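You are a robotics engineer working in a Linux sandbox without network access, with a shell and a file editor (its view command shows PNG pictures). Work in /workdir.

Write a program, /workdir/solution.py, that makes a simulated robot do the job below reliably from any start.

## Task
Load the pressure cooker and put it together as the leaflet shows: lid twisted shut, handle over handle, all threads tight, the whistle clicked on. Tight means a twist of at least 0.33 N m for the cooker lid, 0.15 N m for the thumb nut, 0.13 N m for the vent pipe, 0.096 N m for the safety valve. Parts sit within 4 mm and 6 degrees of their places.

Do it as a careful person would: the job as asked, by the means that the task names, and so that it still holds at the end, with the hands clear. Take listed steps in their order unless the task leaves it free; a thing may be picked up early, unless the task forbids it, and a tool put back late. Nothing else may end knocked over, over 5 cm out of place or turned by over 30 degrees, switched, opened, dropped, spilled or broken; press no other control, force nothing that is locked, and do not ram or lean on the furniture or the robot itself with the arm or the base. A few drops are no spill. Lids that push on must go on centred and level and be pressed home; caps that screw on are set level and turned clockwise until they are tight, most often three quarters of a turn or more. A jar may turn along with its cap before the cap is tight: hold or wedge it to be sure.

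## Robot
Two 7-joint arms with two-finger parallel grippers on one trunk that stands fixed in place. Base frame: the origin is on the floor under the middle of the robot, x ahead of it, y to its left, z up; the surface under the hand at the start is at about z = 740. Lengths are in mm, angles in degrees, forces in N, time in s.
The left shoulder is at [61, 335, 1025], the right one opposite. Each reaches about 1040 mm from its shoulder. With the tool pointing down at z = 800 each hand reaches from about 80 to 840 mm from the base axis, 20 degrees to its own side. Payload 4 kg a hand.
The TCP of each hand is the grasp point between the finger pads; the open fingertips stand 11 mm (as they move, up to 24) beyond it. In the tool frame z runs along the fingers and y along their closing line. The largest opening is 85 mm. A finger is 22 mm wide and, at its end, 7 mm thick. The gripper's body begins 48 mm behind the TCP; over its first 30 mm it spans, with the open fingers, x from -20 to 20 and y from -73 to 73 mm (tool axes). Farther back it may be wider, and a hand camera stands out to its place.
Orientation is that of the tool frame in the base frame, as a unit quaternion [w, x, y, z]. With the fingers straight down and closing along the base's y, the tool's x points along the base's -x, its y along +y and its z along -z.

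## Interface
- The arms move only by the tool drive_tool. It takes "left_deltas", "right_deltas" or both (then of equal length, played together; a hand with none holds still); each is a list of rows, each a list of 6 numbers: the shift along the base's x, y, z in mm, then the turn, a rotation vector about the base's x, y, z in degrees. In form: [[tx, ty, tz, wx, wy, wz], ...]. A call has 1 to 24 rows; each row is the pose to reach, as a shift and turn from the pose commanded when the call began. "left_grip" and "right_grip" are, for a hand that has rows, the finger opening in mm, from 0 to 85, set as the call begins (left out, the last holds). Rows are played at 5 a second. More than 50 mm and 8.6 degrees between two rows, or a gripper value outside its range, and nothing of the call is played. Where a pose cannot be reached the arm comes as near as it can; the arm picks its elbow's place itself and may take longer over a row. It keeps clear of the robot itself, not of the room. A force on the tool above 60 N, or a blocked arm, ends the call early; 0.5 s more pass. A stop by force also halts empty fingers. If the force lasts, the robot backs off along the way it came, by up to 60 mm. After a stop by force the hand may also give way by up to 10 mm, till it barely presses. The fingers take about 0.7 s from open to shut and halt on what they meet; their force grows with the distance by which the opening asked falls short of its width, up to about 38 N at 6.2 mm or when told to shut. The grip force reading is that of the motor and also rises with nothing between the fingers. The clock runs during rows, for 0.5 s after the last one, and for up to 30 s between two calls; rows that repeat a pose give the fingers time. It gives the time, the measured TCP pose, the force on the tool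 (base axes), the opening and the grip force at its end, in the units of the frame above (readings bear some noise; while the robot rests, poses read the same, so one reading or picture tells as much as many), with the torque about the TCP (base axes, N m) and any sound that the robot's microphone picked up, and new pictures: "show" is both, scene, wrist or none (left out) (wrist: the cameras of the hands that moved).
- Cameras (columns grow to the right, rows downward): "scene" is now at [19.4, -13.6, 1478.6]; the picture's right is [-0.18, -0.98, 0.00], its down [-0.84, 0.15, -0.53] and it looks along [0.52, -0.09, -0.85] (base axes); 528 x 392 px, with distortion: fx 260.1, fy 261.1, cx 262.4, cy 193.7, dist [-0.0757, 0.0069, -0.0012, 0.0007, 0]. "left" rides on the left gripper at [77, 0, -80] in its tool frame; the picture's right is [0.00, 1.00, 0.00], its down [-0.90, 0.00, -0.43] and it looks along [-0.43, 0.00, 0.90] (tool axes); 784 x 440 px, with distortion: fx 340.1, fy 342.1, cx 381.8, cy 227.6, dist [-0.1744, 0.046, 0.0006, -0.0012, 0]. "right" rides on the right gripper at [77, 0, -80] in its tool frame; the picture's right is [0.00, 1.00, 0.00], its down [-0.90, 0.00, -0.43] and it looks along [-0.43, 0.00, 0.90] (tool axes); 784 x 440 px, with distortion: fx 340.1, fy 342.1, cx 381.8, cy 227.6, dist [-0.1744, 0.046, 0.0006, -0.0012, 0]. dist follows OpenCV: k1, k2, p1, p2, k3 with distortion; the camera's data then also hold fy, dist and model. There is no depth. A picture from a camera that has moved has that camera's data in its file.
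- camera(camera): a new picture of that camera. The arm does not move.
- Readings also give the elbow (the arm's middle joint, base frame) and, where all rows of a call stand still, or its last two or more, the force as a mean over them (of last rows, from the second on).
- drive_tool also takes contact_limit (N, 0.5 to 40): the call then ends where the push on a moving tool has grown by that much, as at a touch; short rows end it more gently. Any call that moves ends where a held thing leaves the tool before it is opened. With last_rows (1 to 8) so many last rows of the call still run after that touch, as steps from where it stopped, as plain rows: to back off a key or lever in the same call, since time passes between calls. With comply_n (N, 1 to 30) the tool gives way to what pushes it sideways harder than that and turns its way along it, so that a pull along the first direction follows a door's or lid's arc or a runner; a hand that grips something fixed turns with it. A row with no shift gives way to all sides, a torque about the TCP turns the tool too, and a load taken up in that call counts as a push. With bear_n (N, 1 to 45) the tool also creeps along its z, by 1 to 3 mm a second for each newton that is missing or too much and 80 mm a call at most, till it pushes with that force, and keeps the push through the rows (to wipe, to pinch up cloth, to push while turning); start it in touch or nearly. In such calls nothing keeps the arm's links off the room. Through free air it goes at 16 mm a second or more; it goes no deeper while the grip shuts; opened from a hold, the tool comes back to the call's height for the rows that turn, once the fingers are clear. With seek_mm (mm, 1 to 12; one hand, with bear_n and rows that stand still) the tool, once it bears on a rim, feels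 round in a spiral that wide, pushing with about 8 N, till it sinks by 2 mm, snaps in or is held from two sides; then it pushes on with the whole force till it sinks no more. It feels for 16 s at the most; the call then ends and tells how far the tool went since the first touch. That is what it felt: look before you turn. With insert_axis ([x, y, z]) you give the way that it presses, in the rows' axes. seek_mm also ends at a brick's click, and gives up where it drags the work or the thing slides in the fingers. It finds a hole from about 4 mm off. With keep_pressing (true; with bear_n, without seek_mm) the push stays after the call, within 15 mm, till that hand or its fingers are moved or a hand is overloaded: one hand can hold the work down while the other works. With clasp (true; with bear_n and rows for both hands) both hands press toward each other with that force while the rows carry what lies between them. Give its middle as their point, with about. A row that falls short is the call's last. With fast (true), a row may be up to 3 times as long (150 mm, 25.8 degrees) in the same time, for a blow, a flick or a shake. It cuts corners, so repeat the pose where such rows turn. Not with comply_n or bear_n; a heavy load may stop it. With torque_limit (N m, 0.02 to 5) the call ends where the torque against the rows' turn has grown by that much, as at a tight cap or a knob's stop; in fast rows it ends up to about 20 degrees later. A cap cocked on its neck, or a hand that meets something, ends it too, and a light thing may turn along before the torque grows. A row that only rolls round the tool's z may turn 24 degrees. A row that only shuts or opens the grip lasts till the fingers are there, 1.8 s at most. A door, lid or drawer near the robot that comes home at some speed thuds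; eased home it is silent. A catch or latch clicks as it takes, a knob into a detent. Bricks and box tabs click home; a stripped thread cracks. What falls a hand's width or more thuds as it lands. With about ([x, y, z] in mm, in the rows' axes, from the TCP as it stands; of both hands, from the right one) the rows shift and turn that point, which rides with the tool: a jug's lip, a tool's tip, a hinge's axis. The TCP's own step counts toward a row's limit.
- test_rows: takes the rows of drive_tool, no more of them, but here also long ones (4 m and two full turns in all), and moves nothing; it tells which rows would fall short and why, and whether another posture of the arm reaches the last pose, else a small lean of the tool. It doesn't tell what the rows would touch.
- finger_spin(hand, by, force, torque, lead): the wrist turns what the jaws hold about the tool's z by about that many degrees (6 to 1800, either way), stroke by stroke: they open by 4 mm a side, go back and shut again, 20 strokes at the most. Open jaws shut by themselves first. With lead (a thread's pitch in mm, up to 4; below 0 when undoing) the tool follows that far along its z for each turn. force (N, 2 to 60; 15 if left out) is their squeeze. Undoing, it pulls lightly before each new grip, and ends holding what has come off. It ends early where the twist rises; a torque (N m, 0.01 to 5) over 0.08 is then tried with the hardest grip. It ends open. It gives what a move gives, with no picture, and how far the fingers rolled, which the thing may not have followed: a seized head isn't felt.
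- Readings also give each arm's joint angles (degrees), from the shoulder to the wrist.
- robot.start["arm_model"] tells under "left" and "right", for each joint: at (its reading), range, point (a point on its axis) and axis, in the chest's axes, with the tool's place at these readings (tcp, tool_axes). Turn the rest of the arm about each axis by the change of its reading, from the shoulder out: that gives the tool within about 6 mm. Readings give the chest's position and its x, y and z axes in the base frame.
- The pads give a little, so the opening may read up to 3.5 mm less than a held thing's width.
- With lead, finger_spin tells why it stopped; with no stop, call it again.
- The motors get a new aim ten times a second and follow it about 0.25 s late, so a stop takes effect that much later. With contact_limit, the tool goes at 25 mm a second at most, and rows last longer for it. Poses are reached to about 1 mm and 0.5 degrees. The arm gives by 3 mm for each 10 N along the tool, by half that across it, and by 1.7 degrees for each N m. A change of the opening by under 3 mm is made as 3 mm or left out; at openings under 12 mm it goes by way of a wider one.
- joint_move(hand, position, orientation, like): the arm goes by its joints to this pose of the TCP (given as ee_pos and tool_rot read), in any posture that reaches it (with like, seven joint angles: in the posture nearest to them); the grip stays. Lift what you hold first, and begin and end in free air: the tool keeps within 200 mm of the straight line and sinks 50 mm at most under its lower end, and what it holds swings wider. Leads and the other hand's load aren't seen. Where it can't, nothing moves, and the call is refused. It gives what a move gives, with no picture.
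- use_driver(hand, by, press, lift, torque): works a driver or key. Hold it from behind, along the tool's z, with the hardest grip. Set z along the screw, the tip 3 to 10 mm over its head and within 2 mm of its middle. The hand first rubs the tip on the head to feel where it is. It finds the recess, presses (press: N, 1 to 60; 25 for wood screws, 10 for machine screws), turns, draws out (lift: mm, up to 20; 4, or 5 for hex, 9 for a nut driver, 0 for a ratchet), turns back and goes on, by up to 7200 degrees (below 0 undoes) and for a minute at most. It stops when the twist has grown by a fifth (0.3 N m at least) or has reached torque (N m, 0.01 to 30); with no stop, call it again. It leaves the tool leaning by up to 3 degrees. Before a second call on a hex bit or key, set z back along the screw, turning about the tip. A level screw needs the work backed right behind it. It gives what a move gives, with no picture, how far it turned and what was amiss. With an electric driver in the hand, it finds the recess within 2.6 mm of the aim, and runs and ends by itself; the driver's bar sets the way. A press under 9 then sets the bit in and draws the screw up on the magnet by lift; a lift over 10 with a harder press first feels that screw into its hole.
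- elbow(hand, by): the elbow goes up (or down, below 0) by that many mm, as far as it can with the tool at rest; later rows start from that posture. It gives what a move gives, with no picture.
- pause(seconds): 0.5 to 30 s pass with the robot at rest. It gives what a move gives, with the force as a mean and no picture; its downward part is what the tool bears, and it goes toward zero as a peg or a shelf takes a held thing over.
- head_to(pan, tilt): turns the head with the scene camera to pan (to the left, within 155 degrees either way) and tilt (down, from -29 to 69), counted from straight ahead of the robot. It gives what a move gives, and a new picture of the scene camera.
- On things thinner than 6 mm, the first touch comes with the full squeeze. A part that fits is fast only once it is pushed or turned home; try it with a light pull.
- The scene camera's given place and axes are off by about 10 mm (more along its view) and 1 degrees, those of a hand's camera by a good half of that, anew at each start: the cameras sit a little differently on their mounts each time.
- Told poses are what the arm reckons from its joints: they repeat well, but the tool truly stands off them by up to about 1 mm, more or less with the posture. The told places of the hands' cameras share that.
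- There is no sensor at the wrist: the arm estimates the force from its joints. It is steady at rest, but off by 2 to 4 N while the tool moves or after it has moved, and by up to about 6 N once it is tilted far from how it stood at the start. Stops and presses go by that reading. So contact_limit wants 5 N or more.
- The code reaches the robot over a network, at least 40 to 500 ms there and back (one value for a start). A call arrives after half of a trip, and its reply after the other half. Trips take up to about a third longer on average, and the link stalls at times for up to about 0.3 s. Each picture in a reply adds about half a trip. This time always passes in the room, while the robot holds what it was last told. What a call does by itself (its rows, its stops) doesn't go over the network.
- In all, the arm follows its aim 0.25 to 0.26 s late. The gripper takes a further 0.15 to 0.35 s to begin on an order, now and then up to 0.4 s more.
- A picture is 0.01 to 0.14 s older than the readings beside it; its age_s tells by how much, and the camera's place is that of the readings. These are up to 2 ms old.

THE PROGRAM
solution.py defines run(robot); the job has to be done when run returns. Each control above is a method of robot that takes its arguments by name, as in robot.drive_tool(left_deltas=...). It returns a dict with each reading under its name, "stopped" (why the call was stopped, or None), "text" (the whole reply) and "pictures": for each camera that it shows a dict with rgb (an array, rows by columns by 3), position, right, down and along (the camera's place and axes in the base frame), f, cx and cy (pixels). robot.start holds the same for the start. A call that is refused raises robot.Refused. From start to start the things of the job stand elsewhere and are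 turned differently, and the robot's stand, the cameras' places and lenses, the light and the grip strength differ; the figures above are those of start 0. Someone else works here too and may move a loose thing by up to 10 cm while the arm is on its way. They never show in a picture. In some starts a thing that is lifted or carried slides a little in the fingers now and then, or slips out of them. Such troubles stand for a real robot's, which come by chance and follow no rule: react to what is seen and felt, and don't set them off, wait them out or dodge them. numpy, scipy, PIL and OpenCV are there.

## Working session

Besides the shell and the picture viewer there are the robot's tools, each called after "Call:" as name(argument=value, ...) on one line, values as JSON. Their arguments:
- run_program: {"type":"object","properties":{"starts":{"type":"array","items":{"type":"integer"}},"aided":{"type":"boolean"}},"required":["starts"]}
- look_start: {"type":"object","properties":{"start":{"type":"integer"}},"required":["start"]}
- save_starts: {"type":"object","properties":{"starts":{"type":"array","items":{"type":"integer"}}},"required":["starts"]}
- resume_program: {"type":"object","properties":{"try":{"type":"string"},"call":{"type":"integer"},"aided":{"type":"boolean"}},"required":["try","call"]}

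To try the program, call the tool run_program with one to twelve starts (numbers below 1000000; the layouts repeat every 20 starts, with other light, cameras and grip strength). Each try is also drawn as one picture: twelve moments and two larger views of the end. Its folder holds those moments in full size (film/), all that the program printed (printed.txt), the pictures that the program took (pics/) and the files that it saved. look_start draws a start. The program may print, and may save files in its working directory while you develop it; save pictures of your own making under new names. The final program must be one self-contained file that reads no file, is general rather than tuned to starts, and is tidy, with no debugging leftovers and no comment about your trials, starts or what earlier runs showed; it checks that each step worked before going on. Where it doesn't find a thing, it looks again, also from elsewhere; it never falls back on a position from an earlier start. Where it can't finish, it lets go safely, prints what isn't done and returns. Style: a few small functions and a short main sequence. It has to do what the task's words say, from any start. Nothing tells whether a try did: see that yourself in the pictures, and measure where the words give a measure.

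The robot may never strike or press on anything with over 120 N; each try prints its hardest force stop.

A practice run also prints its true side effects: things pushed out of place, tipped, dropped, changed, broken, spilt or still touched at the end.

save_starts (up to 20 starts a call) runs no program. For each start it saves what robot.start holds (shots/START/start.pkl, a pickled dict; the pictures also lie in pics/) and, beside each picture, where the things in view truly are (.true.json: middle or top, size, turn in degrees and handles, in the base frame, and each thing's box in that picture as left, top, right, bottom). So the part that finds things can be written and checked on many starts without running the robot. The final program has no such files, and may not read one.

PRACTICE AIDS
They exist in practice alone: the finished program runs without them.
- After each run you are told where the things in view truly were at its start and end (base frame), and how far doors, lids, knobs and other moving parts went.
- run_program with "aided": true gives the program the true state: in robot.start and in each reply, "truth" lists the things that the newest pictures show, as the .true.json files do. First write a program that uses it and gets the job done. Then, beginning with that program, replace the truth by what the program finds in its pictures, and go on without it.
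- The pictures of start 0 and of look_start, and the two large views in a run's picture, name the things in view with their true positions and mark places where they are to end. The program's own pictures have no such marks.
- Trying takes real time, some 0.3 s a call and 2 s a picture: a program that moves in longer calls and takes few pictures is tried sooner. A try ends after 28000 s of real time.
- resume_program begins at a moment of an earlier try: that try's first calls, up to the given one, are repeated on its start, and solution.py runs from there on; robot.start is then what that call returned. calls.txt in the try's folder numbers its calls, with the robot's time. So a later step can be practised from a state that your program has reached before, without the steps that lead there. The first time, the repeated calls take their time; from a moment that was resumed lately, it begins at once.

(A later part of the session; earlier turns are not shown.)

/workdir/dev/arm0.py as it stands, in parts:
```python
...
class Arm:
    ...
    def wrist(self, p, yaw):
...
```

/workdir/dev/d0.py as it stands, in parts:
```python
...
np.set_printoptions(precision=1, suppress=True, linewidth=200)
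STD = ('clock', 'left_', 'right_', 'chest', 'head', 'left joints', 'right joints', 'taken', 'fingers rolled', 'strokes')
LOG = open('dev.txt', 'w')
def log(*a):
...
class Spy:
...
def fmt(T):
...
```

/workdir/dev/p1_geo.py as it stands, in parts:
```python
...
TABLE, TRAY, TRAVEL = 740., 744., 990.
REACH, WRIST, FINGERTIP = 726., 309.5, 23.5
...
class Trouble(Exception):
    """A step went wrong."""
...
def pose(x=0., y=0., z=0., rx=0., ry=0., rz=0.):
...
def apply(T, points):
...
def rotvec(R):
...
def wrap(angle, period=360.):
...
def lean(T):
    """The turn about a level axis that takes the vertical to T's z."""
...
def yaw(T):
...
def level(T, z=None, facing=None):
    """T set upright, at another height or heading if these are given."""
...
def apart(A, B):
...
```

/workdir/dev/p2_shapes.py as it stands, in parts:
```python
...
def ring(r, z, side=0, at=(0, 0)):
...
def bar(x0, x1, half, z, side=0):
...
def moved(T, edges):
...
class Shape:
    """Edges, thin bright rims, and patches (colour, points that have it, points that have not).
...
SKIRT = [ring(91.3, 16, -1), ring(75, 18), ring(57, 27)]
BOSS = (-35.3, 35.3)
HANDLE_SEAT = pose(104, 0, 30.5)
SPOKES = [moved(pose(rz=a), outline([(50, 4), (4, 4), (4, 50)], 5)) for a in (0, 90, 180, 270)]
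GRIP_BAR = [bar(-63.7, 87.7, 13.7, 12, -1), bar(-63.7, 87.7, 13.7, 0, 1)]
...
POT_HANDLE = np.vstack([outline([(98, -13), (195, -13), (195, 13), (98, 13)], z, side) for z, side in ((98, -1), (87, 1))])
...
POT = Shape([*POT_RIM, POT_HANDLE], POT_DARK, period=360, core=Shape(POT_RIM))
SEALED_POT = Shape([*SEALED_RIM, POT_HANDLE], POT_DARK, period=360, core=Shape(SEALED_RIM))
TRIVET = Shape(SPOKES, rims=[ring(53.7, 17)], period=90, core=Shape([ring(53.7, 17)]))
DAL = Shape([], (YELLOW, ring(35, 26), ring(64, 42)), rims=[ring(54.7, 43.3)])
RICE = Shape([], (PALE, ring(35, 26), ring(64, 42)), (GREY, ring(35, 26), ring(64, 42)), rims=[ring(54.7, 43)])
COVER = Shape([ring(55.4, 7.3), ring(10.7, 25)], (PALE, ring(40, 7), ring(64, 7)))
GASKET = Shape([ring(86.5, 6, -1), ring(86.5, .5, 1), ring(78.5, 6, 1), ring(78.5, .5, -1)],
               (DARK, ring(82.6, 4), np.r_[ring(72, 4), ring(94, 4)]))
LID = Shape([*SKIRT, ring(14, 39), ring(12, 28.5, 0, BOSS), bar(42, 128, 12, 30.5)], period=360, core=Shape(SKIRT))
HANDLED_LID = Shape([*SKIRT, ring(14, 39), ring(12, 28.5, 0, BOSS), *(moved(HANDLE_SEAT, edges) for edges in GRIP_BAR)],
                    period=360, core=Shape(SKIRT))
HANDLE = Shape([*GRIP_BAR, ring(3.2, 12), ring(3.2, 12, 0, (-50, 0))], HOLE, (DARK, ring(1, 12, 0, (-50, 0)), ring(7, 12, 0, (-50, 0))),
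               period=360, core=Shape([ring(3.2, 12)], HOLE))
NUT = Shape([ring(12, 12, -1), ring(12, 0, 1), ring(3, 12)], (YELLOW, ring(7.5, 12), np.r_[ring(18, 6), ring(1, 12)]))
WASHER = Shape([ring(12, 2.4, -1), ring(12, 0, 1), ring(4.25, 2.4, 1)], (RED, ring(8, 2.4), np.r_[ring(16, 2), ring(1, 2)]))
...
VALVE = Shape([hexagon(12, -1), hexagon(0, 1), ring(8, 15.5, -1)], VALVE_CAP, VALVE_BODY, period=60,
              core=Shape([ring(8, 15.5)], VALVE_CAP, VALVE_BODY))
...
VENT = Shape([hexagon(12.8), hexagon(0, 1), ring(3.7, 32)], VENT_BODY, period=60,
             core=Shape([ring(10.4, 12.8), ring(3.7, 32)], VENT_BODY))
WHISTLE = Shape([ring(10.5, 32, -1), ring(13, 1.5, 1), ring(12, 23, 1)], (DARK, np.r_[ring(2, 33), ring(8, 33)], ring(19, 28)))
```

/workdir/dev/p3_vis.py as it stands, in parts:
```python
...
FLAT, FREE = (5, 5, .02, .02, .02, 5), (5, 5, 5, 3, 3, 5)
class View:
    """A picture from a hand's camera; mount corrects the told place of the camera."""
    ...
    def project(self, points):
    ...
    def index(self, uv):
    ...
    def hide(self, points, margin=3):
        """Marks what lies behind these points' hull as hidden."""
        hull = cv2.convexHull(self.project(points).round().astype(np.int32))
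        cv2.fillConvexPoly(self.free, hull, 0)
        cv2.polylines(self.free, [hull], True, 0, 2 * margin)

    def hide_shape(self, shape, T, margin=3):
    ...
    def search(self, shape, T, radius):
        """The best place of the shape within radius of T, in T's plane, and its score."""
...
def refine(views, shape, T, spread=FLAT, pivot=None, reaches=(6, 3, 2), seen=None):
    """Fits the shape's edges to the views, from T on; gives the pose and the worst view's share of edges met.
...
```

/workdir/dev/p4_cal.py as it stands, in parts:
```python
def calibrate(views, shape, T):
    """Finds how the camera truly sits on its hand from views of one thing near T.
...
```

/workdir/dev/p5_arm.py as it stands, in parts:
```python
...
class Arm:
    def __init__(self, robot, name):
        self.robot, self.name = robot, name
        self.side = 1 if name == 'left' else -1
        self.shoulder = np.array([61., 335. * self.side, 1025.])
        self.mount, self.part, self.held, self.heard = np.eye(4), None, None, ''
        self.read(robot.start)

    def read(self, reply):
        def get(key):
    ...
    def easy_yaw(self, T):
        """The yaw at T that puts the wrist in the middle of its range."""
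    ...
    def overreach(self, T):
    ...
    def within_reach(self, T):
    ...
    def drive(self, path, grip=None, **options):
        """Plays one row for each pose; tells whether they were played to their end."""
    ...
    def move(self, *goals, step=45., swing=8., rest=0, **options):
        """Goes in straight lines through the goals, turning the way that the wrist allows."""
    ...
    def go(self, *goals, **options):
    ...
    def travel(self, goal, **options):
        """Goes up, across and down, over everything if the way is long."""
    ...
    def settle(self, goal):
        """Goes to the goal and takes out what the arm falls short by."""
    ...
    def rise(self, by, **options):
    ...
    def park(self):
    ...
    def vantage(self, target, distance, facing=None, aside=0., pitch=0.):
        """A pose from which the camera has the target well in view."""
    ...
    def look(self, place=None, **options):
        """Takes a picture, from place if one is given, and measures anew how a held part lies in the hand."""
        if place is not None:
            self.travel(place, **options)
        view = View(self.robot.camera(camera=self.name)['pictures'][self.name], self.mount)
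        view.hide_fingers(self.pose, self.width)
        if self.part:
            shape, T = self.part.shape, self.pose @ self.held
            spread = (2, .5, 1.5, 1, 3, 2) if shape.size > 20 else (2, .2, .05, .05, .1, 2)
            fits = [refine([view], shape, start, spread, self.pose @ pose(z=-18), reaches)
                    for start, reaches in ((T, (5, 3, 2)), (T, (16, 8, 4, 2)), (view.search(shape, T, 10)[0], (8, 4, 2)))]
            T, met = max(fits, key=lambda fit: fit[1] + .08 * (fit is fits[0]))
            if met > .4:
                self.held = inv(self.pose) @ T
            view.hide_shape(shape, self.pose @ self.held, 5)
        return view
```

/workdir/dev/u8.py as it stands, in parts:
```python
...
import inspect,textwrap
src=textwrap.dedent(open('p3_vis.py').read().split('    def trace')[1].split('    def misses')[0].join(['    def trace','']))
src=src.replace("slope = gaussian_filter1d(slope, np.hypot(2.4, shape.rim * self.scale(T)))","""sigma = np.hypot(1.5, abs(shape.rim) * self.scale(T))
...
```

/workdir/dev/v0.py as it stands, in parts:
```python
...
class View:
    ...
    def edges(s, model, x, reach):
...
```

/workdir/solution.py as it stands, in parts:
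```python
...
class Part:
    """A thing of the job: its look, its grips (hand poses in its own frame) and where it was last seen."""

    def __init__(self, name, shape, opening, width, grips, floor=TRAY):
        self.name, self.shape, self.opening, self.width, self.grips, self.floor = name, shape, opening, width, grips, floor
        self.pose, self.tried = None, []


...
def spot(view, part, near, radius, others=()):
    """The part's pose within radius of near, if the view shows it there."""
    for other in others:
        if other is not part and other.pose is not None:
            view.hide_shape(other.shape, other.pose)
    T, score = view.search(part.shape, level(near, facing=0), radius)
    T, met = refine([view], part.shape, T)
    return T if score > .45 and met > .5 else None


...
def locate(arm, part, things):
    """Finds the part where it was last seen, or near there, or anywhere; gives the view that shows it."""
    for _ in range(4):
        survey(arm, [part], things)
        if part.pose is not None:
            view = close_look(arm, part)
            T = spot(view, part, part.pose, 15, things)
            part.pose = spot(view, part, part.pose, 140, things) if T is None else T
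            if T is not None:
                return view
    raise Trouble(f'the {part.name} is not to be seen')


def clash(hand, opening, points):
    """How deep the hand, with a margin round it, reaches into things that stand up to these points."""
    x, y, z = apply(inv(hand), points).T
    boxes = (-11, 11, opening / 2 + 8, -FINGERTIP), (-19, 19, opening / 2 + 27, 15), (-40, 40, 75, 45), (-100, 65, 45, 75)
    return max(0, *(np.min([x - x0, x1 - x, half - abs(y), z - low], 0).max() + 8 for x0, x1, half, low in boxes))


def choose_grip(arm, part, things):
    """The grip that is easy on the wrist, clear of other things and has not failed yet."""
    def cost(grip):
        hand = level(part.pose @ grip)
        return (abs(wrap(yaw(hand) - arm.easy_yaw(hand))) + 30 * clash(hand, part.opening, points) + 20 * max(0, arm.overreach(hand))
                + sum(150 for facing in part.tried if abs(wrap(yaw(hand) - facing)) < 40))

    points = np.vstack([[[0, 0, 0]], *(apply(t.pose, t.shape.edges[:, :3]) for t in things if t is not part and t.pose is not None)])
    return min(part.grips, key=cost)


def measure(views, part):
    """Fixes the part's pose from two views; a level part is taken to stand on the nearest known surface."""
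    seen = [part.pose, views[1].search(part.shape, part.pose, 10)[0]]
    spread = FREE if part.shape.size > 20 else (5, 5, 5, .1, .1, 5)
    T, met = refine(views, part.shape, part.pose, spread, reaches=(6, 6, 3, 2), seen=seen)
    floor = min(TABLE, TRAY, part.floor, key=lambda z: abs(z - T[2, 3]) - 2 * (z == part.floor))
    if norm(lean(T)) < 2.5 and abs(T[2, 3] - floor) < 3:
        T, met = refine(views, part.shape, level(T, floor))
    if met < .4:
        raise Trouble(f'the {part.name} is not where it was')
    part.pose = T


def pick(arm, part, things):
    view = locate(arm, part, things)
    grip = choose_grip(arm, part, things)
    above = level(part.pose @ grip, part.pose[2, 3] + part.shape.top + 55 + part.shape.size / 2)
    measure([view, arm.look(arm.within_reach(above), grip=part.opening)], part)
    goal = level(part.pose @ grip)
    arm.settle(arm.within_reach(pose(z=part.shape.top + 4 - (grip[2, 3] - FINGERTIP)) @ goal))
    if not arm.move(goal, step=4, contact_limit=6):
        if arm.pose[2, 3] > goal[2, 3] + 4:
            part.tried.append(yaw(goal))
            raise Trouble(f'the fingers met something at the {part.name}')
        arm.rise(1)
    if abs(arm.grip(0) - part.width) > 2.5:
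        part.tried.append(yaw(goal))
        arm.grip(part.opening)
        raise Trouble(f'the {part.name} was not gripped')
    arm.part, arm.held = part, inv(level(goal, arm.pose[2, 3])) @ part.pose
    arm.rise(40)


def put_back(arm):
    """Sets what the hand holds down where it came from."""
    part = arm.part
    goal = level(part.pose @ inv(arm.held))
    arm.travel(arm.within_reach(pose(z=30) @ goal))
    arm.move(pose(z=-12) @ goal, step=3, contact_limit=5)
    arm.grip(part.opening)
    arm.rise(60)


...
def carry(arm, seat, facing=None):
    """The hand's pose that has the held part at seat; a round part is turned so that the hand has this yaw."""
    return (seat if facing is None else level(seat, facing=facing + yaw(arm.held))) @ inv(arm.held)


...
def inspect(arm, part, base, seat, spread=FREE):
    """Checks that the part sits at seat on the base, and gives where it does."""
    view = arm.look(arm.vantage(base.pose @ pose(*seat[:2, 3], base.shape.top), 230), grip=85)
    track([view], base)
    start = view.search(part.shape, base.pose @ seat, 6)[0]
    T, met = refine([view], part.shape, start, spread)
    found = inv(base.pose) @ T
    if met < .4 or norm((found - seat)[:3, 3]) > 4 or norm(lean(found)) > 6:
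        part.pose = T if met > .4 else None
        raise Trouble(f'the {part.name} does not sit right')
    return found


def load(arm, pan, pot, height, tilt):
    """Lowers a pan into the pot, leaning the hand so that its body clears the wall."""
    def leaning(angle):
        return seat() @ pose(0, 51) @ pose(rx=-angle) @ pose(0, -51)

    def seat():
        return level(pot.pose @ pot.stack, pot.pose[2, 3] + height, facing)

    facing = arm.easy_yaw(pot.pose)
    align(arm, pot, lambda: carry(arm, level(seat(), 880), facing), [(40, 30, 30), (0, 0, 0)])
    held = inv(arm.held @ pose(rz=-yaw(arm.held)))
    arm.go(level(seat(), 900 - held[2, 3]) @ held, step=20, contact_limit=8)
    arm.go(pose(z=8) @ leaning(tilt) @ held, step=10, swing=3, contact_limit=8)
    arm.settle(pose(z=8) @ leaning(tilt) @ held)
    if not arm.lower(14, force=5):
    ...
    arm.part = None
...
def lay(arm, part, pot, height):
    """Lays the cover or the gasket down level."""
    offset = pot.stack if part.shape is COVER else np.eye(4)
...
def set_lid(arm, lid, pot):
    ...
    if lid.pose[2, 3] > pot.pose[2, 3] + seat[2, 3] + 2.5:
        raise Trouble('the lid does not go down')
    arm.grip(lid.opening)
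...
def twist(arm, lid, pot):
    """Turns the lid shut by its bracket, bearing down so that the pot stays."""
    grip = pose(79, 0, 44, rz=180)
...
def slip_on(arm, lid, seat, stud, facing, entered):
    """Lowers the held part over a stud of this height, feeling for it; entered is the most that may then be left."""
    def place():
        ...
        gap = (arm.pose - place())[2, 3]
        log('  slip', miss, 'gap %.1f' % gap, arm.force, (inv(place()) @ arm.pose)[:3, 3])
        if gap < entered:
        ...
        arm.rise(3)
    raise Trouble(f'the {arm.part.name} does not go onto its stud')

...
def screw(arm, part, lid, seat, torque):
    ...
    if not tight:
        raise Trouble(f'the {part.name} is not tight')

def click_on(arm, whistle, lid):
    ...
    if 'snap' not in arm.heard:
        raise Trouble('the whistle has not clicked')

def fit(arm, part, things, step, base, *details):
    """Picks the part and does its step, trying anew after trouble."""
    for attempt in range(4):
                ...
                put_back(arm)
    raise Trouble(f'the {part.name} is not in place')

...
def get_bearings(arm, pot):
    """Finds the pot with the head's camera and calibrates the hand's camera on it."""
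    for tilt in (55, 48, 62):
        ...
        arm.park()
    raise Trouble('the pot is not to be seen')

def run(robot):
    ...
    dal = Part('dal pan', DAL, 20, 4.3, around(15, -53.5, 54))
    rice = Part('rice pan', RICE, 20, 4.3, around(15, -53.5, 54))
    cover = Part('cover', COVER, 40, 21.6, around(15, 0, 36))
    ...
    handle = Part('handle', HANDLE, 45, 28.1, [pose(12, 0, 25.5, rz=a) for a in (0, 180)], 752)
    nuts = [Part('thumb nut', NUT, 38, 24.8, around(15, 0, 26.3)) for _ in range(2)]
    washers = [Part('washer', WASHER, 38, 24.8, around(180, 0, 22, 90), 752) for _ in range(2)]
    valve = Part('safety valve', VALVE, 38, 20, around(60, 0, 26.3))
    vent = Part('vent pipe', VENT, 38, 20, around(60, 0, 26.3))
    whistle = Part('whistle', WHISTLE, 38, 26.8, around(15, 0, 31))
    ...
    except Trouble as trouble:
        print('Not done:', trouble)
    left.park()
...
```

```bash
cd /workdir/dev; python3 - <<'E'
s=open('p3_vis.py').read()
s=s.replace("cv2.convexHull(self.project(points).round().astype(np.int32))","cv2.convexHull(self.project(points).clip(-4000, 4000).round().astype(np.int32))")
open('p3_vis.py','w').write(s)
s=open('p2_shapes.py').read()
i=s.index('LID = Shape([*SKIRT'); j=s.index('HANDLE = Shape([*GRIP_BAR')
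s=s[:i]+'''LID = Shape([*DOME, BRACKET], period=360, core=Shape(SKIRT))
SHUT_RIM = Shape([moved(LID_SEAT, edges) for edges in SKIRT])
SHUT_POT = Shape([moved(LID_SEAT, edges) for edges in (*DOME, BRACKET)], period=360, core=SHUT_RIM)
HANDLED_POT = Shape([*(moved(LID_SEAT, edges) for edges in DOME), *(moved(HANDLE_SEAT, edges) for edges in GRIP_BAR)],
                    period=360, core=SHUT_RIM)
'''+s[j:]
s=s.replace("HANDLE_SEAT = pose(104, 0, 30.5)\n","DOME, BRACKET = [*SKIRT, ring(14, 39), ring(12, 28.5, 0, BOSS)], bar(42, 128, 12, 30.5)\nLID_SEAT = pose(z=116.7)\nHANDLE_SEAT = LID_SEAT @ pose(104, 0, 30.5)\n")
open('p2_shapes.py','w').write(s)
s=open('p5_arm.py').read()
s=s.replace('''    def __init__(self, robot, name):
        self.robot, self.name = robot, name
''','''    def __init__(self, robot, name, pot, things):
        self.robot, self.name, self.pot, self.things = robot, name, pot, things
''')
open('p5_arm.py','w').write(s)
E
cat > p6_find.py <<'E'


# ---------------------------------------------------------------- finding and picking

class Part:
    """A thing of the job: its look, its grips (hand poses in its own frame) and where it was last seen."""

    def __init__(self, name, shape, opening, width, grips, floor=TRAY):
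        self.name, self.shape, self.opening, self.width, self.grips, self.floor = name, shape, opening, width, grips, floor
        self.pose, self.tried, self.mistaken = None, [], []


def around(step, y, z, first=0):
    return [pose(rz=a) @ pose(0, y, z) for a in range(first, first + 360, step)]


def others(arm, part):
    return [thing for thing in (arm.pot, *arm.things) if thing is not part and thing.pose is not None]


def spot(arm, view, part, near, radius):
    """The part's pose within radius of near, if the view shows it there."""
    for other in others(arm, part):
        if near[2, 3] < TRAY + 11:
            view.hide_shape(other.shape, other.pose)
    T, score = view.search(part.shape, level(near, facing=0), radius)
    return refine([view], part.shape, T)[0] if score > .45 else None


def survey(arm, parts):
    """Looks over the arm's side of the table until all of the parts have been seen."""
    middle = arm.pot.pose if arm.pot.pose is not None else pose(500)
    for x, y, z, facing in ((0, 190, 1120, 90), (0, 400, 1050, 90), (60, 230, 1080, 180), (-40, 0, 1100, 90), (-120, 300, 1080, 180)):
        if all(part.pose is not None for part in parts):
            break
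        place = pose(middle[0, 3] + x, middle[1, 3] + y * arm.side, z, rz=facing * arm.side)
        view = arm.look(arm.within_reach(place), grip=85)
        for part in parts:
            if part.pose is None:
                for T in part.mistaken:
                    view.hide_shape(part.shape, T)
                part.pose = spot(arm, view, part, level(place, part.floor) @ pose(60), 340)


def side_on(arm, T):
    """The yaw, from T's, that has the camera at T's side and is the easier on the wrist."""
    return 90 * np.sign(wrap(arm.easy_yaw(T) - yaw(T)))


def close_look(arm, part, aside=-.3):
    top, facing = part.pose @ pose(z=part.shape.top), None
    if part.shape.size > 100:
        top, facing, aside = top @ pose(25), yaw(top) + side_on(arm, top), aside / 3
    return arm.look(arm.vantage(top, 170 + min(1.5 * part.shape.size, 80), facing, aside), grip=85)


def locate(arm, part):
    """Finds the part where it was last seen, or near there, or anywhere; gives the view that shows it."""
    for attempt in range(6):
        survey(arm, [part])
        if part.pose is None:
            break
        last, view = part.pose, close_look(arm, part, .3 if attempt % 2 else -.3)
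        T = spot(arm, view, part, last, 15)
        if T is not None and view.met(part.shape, T) > .5:
            part.pose = T
            return view
        part.pose = spot(arm, view, part, level(last, part.floor), 140)
        if attempt > 1:
            part.pose = None
            part.mistaken.append(last)
    raise Trouble(f'the {part.name} is not to be seen')


def clash(hand, opening, points):
    """How deep the hand, with a margin round it, reaches into things that stand up to these points."""
    x, y, z = apply(inv(hand), points).T
    boxes = (-11, 11, opening / 2 + 8, -FINGERTIP), (-19, 19, opening / 2 + 27, 15), (-40, 40, 75, 45), (-100, 65, 45, 75)
    return max(0, *(np.min([x - x0, x1 - x, half - abs(y), z - low], 0).max() + 8 for x0, x1, half, low in boxes))


def choose_grip(arm, part):
    """The grip that is easy on the wrist, clear of other things and has not failed yet."""
    def cost(grip):
        hand = level(part.pose @ grip)
        return (abs(wrap(yaw(hand) - arm.easy_yaw(hand))) + 30 * clash(hand, part.opening, points)
                + 20 * max(0, arm.overreach(hand)) + sum(150 for facing in part.tried if abs(wrap(yaw(hand) - facing)) < 40))

    points = np.vstack([[[0, 0, 0]], *(apply(thing.pose, thing.shape.edges[:, :3]) for thing in others(arm, part))])
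    return min(part.grips, key=cost)


def measure(views, part):
    """Fixes the part's pose from two views; a level part is taken to stand on the nearest known surface."""
    seen = [part.pose, views[1].search(part.shape, part.pose, 10)[0]]
    spread = FREE if part.shape.size > 20 else (5, 5, 5, .1, .1, 5)
    T, met = refine(views, part.shape, part.pose, spread, reaches=(6, 6, 3, 2), seen=seen)
    floor = min(TABLE, TRAY, part.floor, key=lambda z: abs(z - T[2, 3]) - 2 * (z == part.floor))
    if norm(lean(T)) < 2.5 and abs(T[2, 3] - floor) < 3:
        T, met = refine(views, part.shape, level(T, floor))
    if met < .4:
        raise Trouble(f'the {part.name} is not where it was')
    part.pose = T


def pick(arm, part):
    view = locate(arm, part)
    grip = choose_grip(arm, part)
    above = level(part.pose @ grip, part.pose[2, 3] + part.shape.top + 55 + min(part.shape.size / 2, 50))
    measure([view, arm.look(arm.within_reach(above), grip=part.opening)], part)
    goal = level(part.pose @ grip)
    arm.settle(arm.within_reach(pose(z=part.shape.top + 4 + FINGERTIP - grip[2, 3]) @ goal))
    if not arm.move(pose(*(goal - arm.pose)[:3, 3]) @ arm.aim, step=4, contact_limit=6):
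        if arm.pose[2, 3] > goal[2, 3] + 4:
            part.tried.append(yaw(goal))
            raise Trouble(f'the fingers met something at the {part.name}')
        arm.rise(1)
    if abs(arm.grip(0) - part.width) > 2.5:
        arm.grip(part.opening)
        raise Trouble(f'the {part.name} was not gripped')
    arm.part, arm.held = part, inv(level(goal, arm.pose[2, 3])) @ part.pose


def put_back(arm):
    """Sets what the hand holds down where it came from."""
    part = arm.part
    goal = level(part.pose @ inv(arm.held))
    arm.travel(arm.within_reach(pose(z=30) @ goal))
    arm.move(pose(z=-12) @ goal, step=3, contact_limit=5)
    arm.grip(part.opening)
    arm.rise(60)
E
cat > p7_job.py <<'E'


# ---------------------------------------------------------------- the steps

def track(views, pot, shape=None):
    T, met = refine(views, shape or pot.shape, pot.pose, (5, 5, .02, .02, .02, 1), reaches=(10, 5, 3, 2))
    if met < .4:
        raise Trouble('the pot is not where it was')
    pot.pose = T


def carry(arm, seat, facing=None):
    """The hand's pose that has the held part at seat; a round part is turned so that the hand has this yaw."""
    return (seat if facing is None else level(seat, facing=facing + yaw(arm.held))) @ inv(arm.held)


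def align(arm, place, *shifts):
    """Looks at the pot from each shift of the hand's pose place(), fixing both it and the held part."""
    views = []
    for shift in shifts:
        goal = place()
        views.append(arm.look(arm.within_reach(pose(*level(goal)[:3, :3] @ shift) @ goal)))
        track(views, arm.pot)


def inspect(arm, part, seat, spread=FREE):
    """Checks that the part sits at seat on the pot, and gives where it does."""
    pot = arm.pot
    for aside in (0, -.6, .6):
        view = close_look(arm, pot, aside)
        track([view], pot)
        T, met = refine([view], part.shape, view.search(part.shape, pot.pose @ seat, 6)[0], spread)
        found = inv(pot.pose) @ T
        if met > .4 and norm((found - seat)[:3, 3]) < 4 and norm(lean(found)) < 6:
            return found
    part.pose = T if met > .4 else None
    raise Trouble(f'the {part.name} does not sit right')


def load(arm, pan, height, tilt):
    """Lowers a pan into the pot, leaning the hand so that its body clears the wall."""
    def seat():
        return level(pot.pose @ pot.stack, TABLE + height, facing) @ pose(y=-1.5 * (pan.shape is TRIVET))

    def leaning(angle):
        return seat() @ pose(0, 51) @ pose(rx=-angle) @ pose(0, -51)

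    pot, facing = arm.pot, arm.easy_yaw(arm.pot.pose)
    align(arm, lambda: carry(arm, level(seat(), 880), facing), (40, 30, 30), (0, 0, 0))
    hand = inv(arm.held @ pose(rz=-yaw(arm.held)))
    arm.go(level(seat(), 900 - hand[2, 3]) @ hand, step=20, contact_limit=8)
    arm.go(pose(z=8) @ leaning(tilt) @ hand, step=10, swing=3, contact_limit=8)
    arm.settle(pose(z=8) @ leaning(tilt) @ hand)
    arm.lower(11, force=5)
    arm.part = None
    arm.move(arm.aim, arm.aim, pose(*3 * (tilt > 5) * seat()[:3, 1]) @ arm.aim, rest=1, grip=13)
    if pan.shape is DAL:
        for k in (.33, .67, 1):
            rim = apply(leaning(tilt * (1 - k)), [0, -55.5, 42])
            arm.move(pose(*rim, rz=facing) @ pose(rx=-tilt - k * 12) @ pose(0, 6, 16), step=4, swing=2, contact_limit=8)
    arm.move(arm.aim @ pose(z=30), step=15)
    arm.move(level(seat(), 960), step=30)
    offset = inspect(arm, pan, pose(z=height))[:2, 3]
    pot.stack = pose(*offset * max(0, 1 - .7 / (norm(offset) + 1e-6)))


def lay(arm, part, height):
    """Lays the cover or the gasket down level."""
    def place(z=880):
        return carry(arm, level(pot.pose @ offset, z), facing)

    pot, facing = arm.pot, arm.easy_yaw(arm.pot.pose)
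    offset = pot.stack if part.shape is COVER else np.eye(4)
    align(arm, place, (40, 30, 30), (0, 0, 0))
    arm.settle(place(TABLE + height + 10))
    arm.lower(14, force=5)
    arm.grip(part.width + 10)
    arm.rise(80)
    if part.shape is GASKET:
        pot.shape = SEALED_POT
    inspect(arm, part, pose(z=height))


def set_lid(arm, lid):
    """Sets the lid on, turned back from the pot's handle so that its lugs pass the flange."""
    pot, seat = arm.pot, pose(z=.8, rz=46) @ LID_SEAT
    view = arm.look(pose(z=25) @ carry(arm, pot.pose @ seat))
    T, met = refine([view], Shape([POT_HANDLE[POT_HANDLE[:, 0] > 140]]), pot.pose, (5, 5, .02, .02, .02, .02))
    log('  handle check', (T - pot.pose)[:3, 3], met)
    if met < .4 or apart(T, pot.pose) > 4:
        raise Trouble('the pot is not where it was')
    arm.settle(pose(z=17) @ carry(arm, pot.pose @ seat))
    arm.lower(22, step=2.5)
    if (arm.pose @ arm.held - pot.pose @ seat)[2, 3] > 3:
        raise Trouble('the lid does not go down')
    arm.grip(lid.opening)
    arm.rise(50)


def twist(arm):
    """Turns the lid shut by its bracket, bearing down so that the pot stays."""
    pot, grip = arm.pot, LID_SEAT @ pose(79, 0, 44, rz=180)
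    shut, pot.pose, pot.shape = yaw(pot.pose), pot.pose @ pose(rz=46), SHUT_POT
    locate(arm, pot)
    arm.travel(pose(z=40) @ pot.pose @ grip, grip=40)
    arm.go(pot.pose @ grip, step=5, contact_limit=8)
    arm.grip(0)
    angle = wrap(yaw(pot.pose) - shut) + 2
    arm.drive([pot.pose @ pose(rz=-a) @ grip for a in np.r_[0, 0, np.linspace(0, angle, 16)]], bear_n=20)
    pot.pose = level(arm.pose @ inv(grip), TABLE)
    log('twist', angle, arm.force, arm.torque.round(2).tolist(), arm.torque[2] + np.cross((arm.pose - pot.pose)[:3, 3], arm.force)[2] / 1000)
    arm.grip(40)
    arm.rise(50)
    locate(arm, pot)
    log('shut', [(t['name'], t['yaw']) for t in arm.robot.truth if 'cooker' in t['name']])


def slip_on(arm, seat, stud, facing, entered):
    """Lowers the held part over a stud of this height, feeling for it; entered is the most that may then be left."""
    def place():
        T = arm.pot.pose @ seat
        hand = pose(rz=yaw(T) + facing)
        return pose(*T[:3, 3] - apply(hand, arm.held[:3, 3])) @ hand

    align(arm, place, (0, 0, stud + 30), (0, 0, stud + 3))
    for miss in ((0, 0), (.8, 0), (-.8, 0), (0, .7), (0, -.7), (1.6, 0), (-1.6, 0)):
        arm.settle(place() @ pose(*miss, stud + 2))
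        arm.lower(stud + 5, step=1.5)
        gap = (arm.pose - place())[2, 3]
        log('  slip', miss, 'gap %.1f' % gap, arm.force, (inv(place()) @ arm.pose)[:3, 3])
        if gap < entered:
            return
        arm.rise(3)
    raise Trouble(f'the {arm.part.name} does not go onto its stud')


def mount_handle(arm, handle):
    slip_on(arm, HANDLE_SEAT, 22, 180 * round(yaw(arm.held) / 180), 5)
    arm.grip(42)
    arm.rise(50)
    arm.pot.shape = HANDLED_POT
    inspect(arm, handle, HANDLE_SEAT)


def drop_washer(arm, washer, seat):
    slip_on(arm, seat, 12.5, side_on(arm, arm.pot.pose), 4)
    arm.grip(33)
    arm.rise(40)
    inspect(arm, washer, seat, FLAT)


def screw(arm, part, seat, torque):
    def spin(**how):
        reply = arm.read(arm.robot.finger_spin(hand=arm.name, lead=1.25, **how))
        log('  spin', list(how.values()), reply['fingers rolled'], (reply['stopped'] or '')[-30:], fmt(arm.pose), arm.joints[[2, 6]])
        return reply['stopped'] or ''

    slip_on(arm, seat, 10, side_on(arm, arm.pot.pose), 8.8)
    arm.part = None
    for _ in range(4):
        why = spin(by=1800, force=10, torque=.06)
        if why:
            break
    tight = 'torque' in why and any('torque' in spin(by=12, force=60, torque=torque) for _ in range(6))
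    arm.grip(38)
    arm.park()
    inspect(arm, part, seat, FLAT)
    log('  after', [(t['name'], t['yaw']) for t in arm.robot.truth if 'cooker' in t['name']])
    if not tight:
        raise Trouble(f'the {part.name} is not tight')


def click_on(arm, whistle):
    seat = LID_SEAT @ pose(z=57.3)
    arm.heard = ''
    slip_on(arm, seat, 18, side_on(arm, arm.pot.pose), 12)
    for _ in range(8):
        if 'snap' not in arm.heard and arm.force[2] < 17:
            arm.move(pose(z=-2) @ arm.aim)
            log('  push', fmt(arm.pose), arm.force)
    arm.grip(38)
    arm.rise(40)
    if 'snap' not in arm.heard:
        arm.grip(0)
        arm.lower(40)
        for _ in range(10):
            if 'snap' not in arm.heard and arm.force[2] < 48:
                arm.move(pose(z=-2) @ arm.aim)
                log('  press', fmt(arm.pose), arm.force)
        arm.rise(40)
    inspect(arm, whistle, seat, FLAT)
    if 'snap' not in arm.heard:
        raise Trouble('the whistle has not clicked')


def fit(arm, part, step, *details):
    """Picks the part and does its step, trying anew after trouble."""
    for attempt in range(4):
        try:
            if attempt or step is set_lid:
                locate(arm, arm.pot)
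            pick(arm, part)
            arm.rise(40)
            step(arm, part, *details)
            arm.things.remove(part)
            return
        except Trouble as trouble:
            print(trouble)
            arm.rise(40)
            if arm.part:
                put_back(arm)
    raise Trouble(f'the {part.name} is not in place')


CALIBRATION = (-100, 320, 0, 0), (-90, 210, .35, -15), (-30, 200, -.3, 10), (30, 300, 0, -20), (90, 210, .3, 0), (100, 320, -.4, 10)


def get_bearings(arm):
    """Finds the pot with the head's camera and calibrates the hand's camera on it."""
    for tilt in (55, 48, 62):
        view = View(arm.robot.head_to(pan=0, tilt=tilt)['pictures']['scene'], np.eye(4))
        T = view.search(POT, pose(500, 0, TABLE), 300)[0]
        top = T @ pose(z=125)
        views = [arm.look(arm.vantage(top, distance, arm.easy_yaw(top) + arm.side * turn, aside, pitch), grip=85)
                 for turn, distance, aside, pitch in CALIBRATION]
        mount, T, met = calibrate(views, POT, T)
        if met > .65:
            arm.mount, arm.pot.pose = mount, level(T, TABLE)
            return
        arm.park()
    raise Trouble('the pot is not to be seen')


def run(robot):
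    pot = Part('pot', POT, 30, 12, around(15, -81, 141.5), TABLE)
    pot.stack = np.eye(4)
    trivet = Part('trivet', TRIVET, 20, 3.6, around(90, -53.5, 30, 45))
    dal = Part('dal pan', DAL, 20, 4.3, around(15, -53.5, 54))
    rice = Part('rice pan', RICE, 20, 4.3, around(15, -53.5, 54))
    cover = Part('cover', COVER, 40, 21.6, around(15, 0, 36))
    gasket = Part('gasket', GASKET, 24, 8.8, around(90, -82.6, 24, 45), 752)
    lid = Part('lid', LID, 44, 29, [pose(z=52, rz=225)])
    handle = Part('handle', HANDLE, 45, 28.1, [pose(12, 0, 25.5, rz=a) for a in (0, 180)], 752)
    nuts = [Part('thumb nut', NUT, 38, 24.8, around(15, 0, 26.3)) for _ in range(2)]
    washers = [Part('washer', WASHER, 38, 24.8, around(180, 0, 22, 90), 752) for _ in range(2)]
    valve = Part('safety valve', VALVE, 38, 20, around(60, 0, 26.3))
    vent = Part('vent pipe', VENT, 38, 20, around(60, 0, 26.3))
    whistle = Part('whistle', WHISTLE, 38, 26.8, around(15, 0, 31))
    lefts, rights = [cover, lid, *washers, *nuts, valve, handle], [dal, gasket, rice, trivet, whistle, vent]
    things = lefts + rights
    left, right = Arm(robot, 'left', pot, things), Arm(robot, 'right', pot, things)
    try:
        left.park()
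        right.park()
        get_bearings(left)
        survey(left, lefts)
        left.park()
        get_bearings(right)
        survey(right, rights)
        fit(right, trivet, load, 4, 21)
        fit(right, dal, load, 16, 13)
        fit(right, rice, load, 54, 2)
        right.park()
        fit(left, cover, lay, 92)
        left.park()
        fit(right, gasket, lay, 125)
        right.park()
        fit(left, lid, set_lid)
        twist(left)
        fit(left, handle, mount_handle)
        fit(left, nuts[0], screw, LID_SEAT @ pose(54, 0, 43), .2)
        fit(left, nuts[1], screw, LID_SEAT @ pose(104, 0, 43), .2)
        fit(left, washers[0], drop_washer, LID_SEAT @ pose(0, 0, 39))
        fit(left, washers[1], drop_washer, LID_SEAT @ pose(*BOSS, 28.5))
        fit(left, valve, screw, LID_SEAT @ pose(*BOSS, 31.5), .14)
        left.park()
        fit(right, vent, screw, LID_SEAT @ pose(0, 0, 42), .18)
        fit(right, whistle, click_on)
    except Trouble as trouble:
        print('Not done:', trouble)
    left.park()
    right.park()
E
cat > d2.py <<'E'

TN = {'pot': 'pressure cooker', 'trivet': 'ring trivet', 'cover': 'pan cover', 'lid': 'cooker lid', 'handle': 'lid handle', 'washer': 'fibre washer', 'whistle': 'whistle weight'}
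_versus = versus
def versus(robot, name, T, period=0): return _versus(robot, TN.get(name, name), T, period)
G = {}
def wrapf(name, after):
    f = globals()[name]
    def g(*a, **k):
        try: r = f(*a, **k)
        except Trouble as e:
            log(f'  !{name} #{G["r"].n}:', e); raise
        after(r, *a, **k); return r
    globals()[name] = g
def vs(part):
    if part.pose is None: return None
    if part.shape in (SHUT_POT, HANDLED_POT): return versus(G['r'], 'lid', part.pose @ LID_SEAT, 360)
    return versus(G['r'], part.name, part.pose, part.shape.period)
def mets(views, part): return ' '.join('%.2f' % v.met(part.shape, part.pose) for v in views)
wrapf('measure', lambda r, views, part: log('  measure', [v.n for v in views], vs(part), 'met', mets(views, part)))
wrapf('track', lambda r, views, base: log('  track', [v.n for v in views], vs(base), 'met', mets(views, base)))
wrapf('locate', lambda r, arm, part: part is arm.pot and log('  locate', r.n, vs(part), 'met', mets([r], part)))
wrapf('inspect', lambda r, arm, part, seat, *a: log('  inspect', fmt(inv(seat) @ r), '|', versus(G['r'], part.name, arm.pot.pose @ r, part.shape.period)))
wrapf('get_bearings', lambda r, arm: log('cal', arm.name, arm.mount[:3, 3], rotvec(arm.mount[:3, :3]).round(2).tolist(), vs(arm.pot)))
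wrapf('pick', lambda r, arm, part: log('  picked #%d' % G['r'].n, 'w', arm.width, 'held', fmt(arm.held), 'yaw %.0f j7 %.0f' % (yaw(arm.pose), arm.joints[6])))
_fit = fit
def fit(arm, part, *a):
    log(f'== {part.name} #{G["r"].n} t{G["r"].clock:.0f}'); _fit(arm, part, *a)
_spot = spot
def spot(arm, view, part, near, radius):
    T = _spot(arm, view, part, near, radius)
    if T is None or 20 < radius < 300: log('  spot', view.n, part.name, radius, None if T is None else versus(G['r'], part.name, T))
    return T
_lower = Arm.lower
def lower(self, *a, **k):
    r = _lower(self, *a, **k); log('  lower #%d' % G['r'].n, r, fmt(self.pose @ self.held), self.force); return r
Arm.lower = lower
_run = run
def run(robot):
    G['r'] = Spy(robot); _run(G['r']); log('clock', G['r'].clock)
E
cat > b.sh <<'E'
#!/bin/bash
cd /workdir/dev; ./mk.sh p1_geo.py p2_shapes.py p3_vis.py p4_cal.py p5_arm.py p6_find.py p7_job.py d0.py d2.py "$@"; cd /tmp; python3 -c "exec(open('/workdir/solution.py').read())"; python3 -m pyflakes /workdir/solution.py 2>/dev/null | grep -v redefinition | head
E
chmod +x b.sh; ./b.sh
```

```text
(no output)
```

Call:
run_program(starts=[0,5,13,18], aided=true)

```text
start 0: the program ran to its end; ended at 553 s after 306 calls; force stops 0; side effects: none; picture: runs/022_start0/film.png
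truly, at the start (base frame, mm): pressure cooker middle [465.0, -88.0, 805.0], turned -88.0 degrees; ring trivet middle [353.0, -303.0, 752.0], turned -91.0 degrees; dal pan middle [512.0, -334.0, 765.0], turned -91.0 degrees; rice pan middle [355.0, -461.0, 765.0], turned -91.0 degrees; pan cover middle [354.0, 150.0, 757.0], turned -86.0 degrees; gasket middle [512.0, -334.0, 755.0], turned -91.0 degrees; lid handle middle [618.0, 110.0, 757.0], turned 104.0 degrees; fibre washer middle [309.0, 351.0, 753.0], turned -86.0 degrees; fibre washer middle [312.0, 299.0, 753.0], turned -86.0 degrees; cooker lid middle [499.0, 274.0, 770.0], turned -176.0 degrees; thumb nut middle [362.0, 351.0, 750.0], turned -86.0 degrees; thumb nut middle [365.0, 299.0, 750.0], turned -86.0 degrees; vent pipe middle [559.0, -494.0, 760.0], turned -91.0 degrees; safety valve middle [331.0, 246.0, 752.0], turned -86.0 degrees; whistle weight middle [484.0, -492.0, 761.0], turned -91.0 degrees; cooker pans tray middle [447.0, -386.0, 746.0], turned -91.0 degrees
truly, at the end (base frame, mm): pressure cooker middle [466.0, -90.0, 805.0], turned -91.0 degrees; lid handle middle [529.0, -88.0, 894.0], turned -90.0 degrees; fibre washer middle [309.0, 351.0, 753.0], turned -86.0 degrees; fibre washer middle [312.0, 299.0, 753.0], turned -86.0 degrees; cooker lid middle [431.0, -89.0, 883.0], turned -90.0 degrees; thumb nut middle [362.0, 351.0, 750.0], turned -86.0 degrees; thumb nut middle [365.0, 299.0, 750.0], turned -86.0 degrees; vent pipe middle [559.0, -494.0, 760.0], turned -91.0 degrees; safety valve middle [331.0, 246.0, 752.0], turned -86.0 degrees; whistle weight middle [484.0, -492.0, 761.0], turned -91.0 degrees; cooker pans tray middle [447.0, -386.0, 746.0], turned -91.0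 degrees; cooker lid tray middle [441.0, 238.0, 746.0], turned -86.0 degrees
the cover was not gripped
the thumb nut is not to be seen
the thumb nut is not to be seen
the thumb nut is not to be seen
the thumb nut is not to be seen
Not done: the thumb nut is not in place

start 5: the program ran to its end; ended at 414 s after 265 calls; force stops 0; side effects: none; picture: runs/022_start5/film.png
truly, at the start (base frame, mm): pressure cooker middle [484.0, 4.0, 805.0], turned -90.0 degrees; ring trivet middle [337.0, -226.0, 752.0], turned -91.0 degrees; dal pan middle [497.0, -255.0, 765.0], turned -91.0 degrees; rice pan middle [341.0, -384.0, 765.0], turned -91.0 degrees; pan cover middle [350.0, 221.0, 757.0], turned -93.0 degrees; gasket middle [497.0, -255.0, 755.0], turned -91.0 degrees; lid handle middle [501.0, 175.0, 758.0], turned -93.0 degrees; fibre washer middle [328.0, 425.0, 753.0], turned -93.0 degrees; fibre washer middle [325.0, 373.0, 753.0], turned -93.0 degrees; cooker lid middle [508.0, 327.0, 770.0], turned 177.0 degrees; thumb nut middle [380.0, 419.0, 750.0], turned -93.0 degrees; thumb nut middle [378.0, 367.0, 750.0], turned -93.0 degrees; vent pipe middle [546.0, -414.0, 760.0], turned -91.0 degrees; safety valve middle [302.0, 328.0, 752.0], turned 176.0 degrees; whistle weight middle [471.0, -413.0, 761.0], turned -91.0 degrees; cooker lid tray middle [447.0, 298.0, 746.0], turned -93.0 degrees
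truly, at the end (base frame, mm): pressure cooker middle [486.0, 3.0, 805.0], turned -92.0 degrees; lid handle middle [493.0, 177.0, 758.0], turned -93.0 degrees; fibre washer middle [328.0, 425.0, 753.0], turned -93.0 degrees; fibre washer middle [325.0, 373.0, 753.0], turned -93.0 degrees; cooker lid middle [450.0, 5.0, 883.0], turned -91.0 degrees; thumb nut middle [380.0, 419.0, 750.0], turned -93.0 degrees; thumb nut middle [378.0, 367.0, 750.0], turned -93.0 degrees; vent pipe middle [546.0, -414.0, 760.0], turned -91.0 degrees; safety valve middle [302.0, 328.0, 752.0], turned 176.0 degrees; whistle weight middle [471.0, -413.0, 761.0], turned -91.0 degrees; cooker pans tray middle [432.0, -307.0, 746.0], turned -91.0 degrees; cooker lid tray middle [447.0, 298.0, 746.0], turned -93.0 degrees
the pot is not where it was
the pot is not where it was
the pot is not where it was
the pot is not where it was
Not done: the handle is not in place

start 13: the program ran to its end; ended at 469 s after 285 calls; force stops 0; side effects: none; picture: runs/022_start13/film.png
truly, at the start (base frame, mm): pressure cooker middle [523.0, 11.0, 805.0], turned -100.0 degrees; ring trivet middle [437.0, -203.0, 752.0], turned -86.0 degrees; dal pan middle [598.0, -220.0, 765.0], turned -86.0 degrees; rice pan middle [453.0, -361.0, 765.0], turned -86.0 degrees; pan cover middle [440.0, 298.0, 757.0], turned -88.0 degrees; gasket middle [598.0, -220.0, 755.0], turned -86.0 degrees; lid handle middle [594.0, 265.0, 758.0], turned -88.0 degrees; fibre washer middle [402.0, 500.0, 753.0], turned -88.0 degrees; fibre washer middle [404.0, 448.0, 753.0], turned -88.0 degrees; cooker lid middle [590.0, 417.0, 770.0], turned -178.0 degrees; thumb nut middle [455.0,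 499.0, 750.0], turned -88.0 degrees; thumb nut middle [457.0, 447.0, 750.0], turned -88.0 degrees; vent pipe middle [660.0, -374.0, 760.0], turned -86.0 degrees; safety valve middle [431.0, 387.0, 752.0], turned -71.0 degrees; whistle weight middle [585.0, -379.0, 761.0], turned -86.0 degrees; cooker lid tray middle [530.0, 383.0, 746.0], turned -88.0 degrees
truly, at the end (base frame, mm): pressure cooker middle [525.0, 10.0, 805.0], turned -102.0 degrees; lid handle middle [586.0, 261.0, 758.0], turned -89.0 degrees; fibre washer middle [402.0, 500.0, 753.0], turned -88.0 degrees; fibre washer middle [404.0, 448.0, 753.0], turned -88.0 degrees; cooker lid middle [490.0, 19.0, 883.0], turned -101.0 degrees; thumb nut middle [455.0, 499.0, 750.0], turned -88.0 degrees; thumb nut middle [457.0, 447.0, 750.0], turned -88.0 degrees; vent pipe middle [660.0, -374.0, 760.0], turned -86.0 degrees; safety valve middle [431.0, 387.0, 752.0], turned -71.0 degrees; whistle weight middle [585.0, -379.0, 761.0], turned -86.0 degrees; cooker lid tray middle [530.0, 383.0, 746.0], turned -88.0 degrees; cooker pans tray middle [538.0, -277.0, 746.0], turned -86.0 degrees
the pot is not where it was
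the pot is not where it was
the pot is not where it was
the pot is not where it was
the pot is not where it was
Not done: the handle is not in place

start 18: the program ran to its end; ended at 395 s after 244 calls; force stops 0; side effects: none; picture: runs/022_start18/film.png
truly, at the start (base frame, mm): pressure cooker middle [524.0, -8.0, 805.0], turned -77.0 degrees; ring trivet middle [431.0, -227.0, 752.0], turned -91.0 degrees; dal pan middle [591.0, -257.0, 765.0], turned -91.0 degrees; rice pan middle [435.0, -385.0, 765.0], turned -91.0 degrees; pan cover middle [471.0, 238.0, 757.0], turned -82.0 degrees; gasket middle [591.0, -257.0, 755.0], turned -91.0 degrees; lid handle middle [653.0, 176.0, 746.0], turned -83.0 degrees; fibre washer middle [411.0, 434.0, 753.0], turned -82.0 degrees; fibre washer middle [418.0, 383.0, 753.0], turned -82.0 degrees; cooker lid middle [607.0, 372.0, 770.0], turned -172.0 degrees; thumb nut middle [464.0, 439.0, 750.0], turned -82.0 degrees; thumb nut middle [471.0, 387.0, 750.0], turned -82.0 degrees; vent pipe middle [639.0, -416.0, 760.0], turned -91.0 degrees; safety valve middle [377.0, 310.0, 748.0], turned 70.0 degrees; whistle weight middle [564.0, -415.0, 761.0], turned -91.0 degrees; cooker pans tray middle [526.0, -309.0, 746.0], turned -91.0 degrees
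truly, at the end (base frame, mm): pressure cooker middle [526.0, -8.0, 805.0], turned -80.0 degrees; lid handle middle [654.0, 176.0, 746.0], turned -83.0 degrees; fibre washer middle [415.0, 433.0, 753.0], turned -83.0 degrees; fibre washer middle [421.0, 381.0, 753.0], turned -83.0 degrees; cooker lid middle [490.0, -14.0, 883.0], turned -79.0 degrees; thumb nut middle [467.0, 437.0, 750.0], turned -83.0 degrees; thumb nut middle [474.0, 385.0, 750.0], turned -83.0 degrees; vent pipe middle [639.0, -416.0, 760.0], turned -91.0 degrees; safety valve middle [377.0, 310.0, 748.0], turned 70.0 degrees; whistle weight middle [564.0, -415.0, 761.0], turned -91.0 degrees; cooker pans tray middle [526.0, -309.0, 746.0], turned -91.0 degrees; cooker lid tray middle [554.0, 329.0, 746.0], turned -83.0 degrees
the handle was not gripped
the handle was not gripped
the handle was not gripped
the handle was not gripped
Not done: the handle is not in place
```

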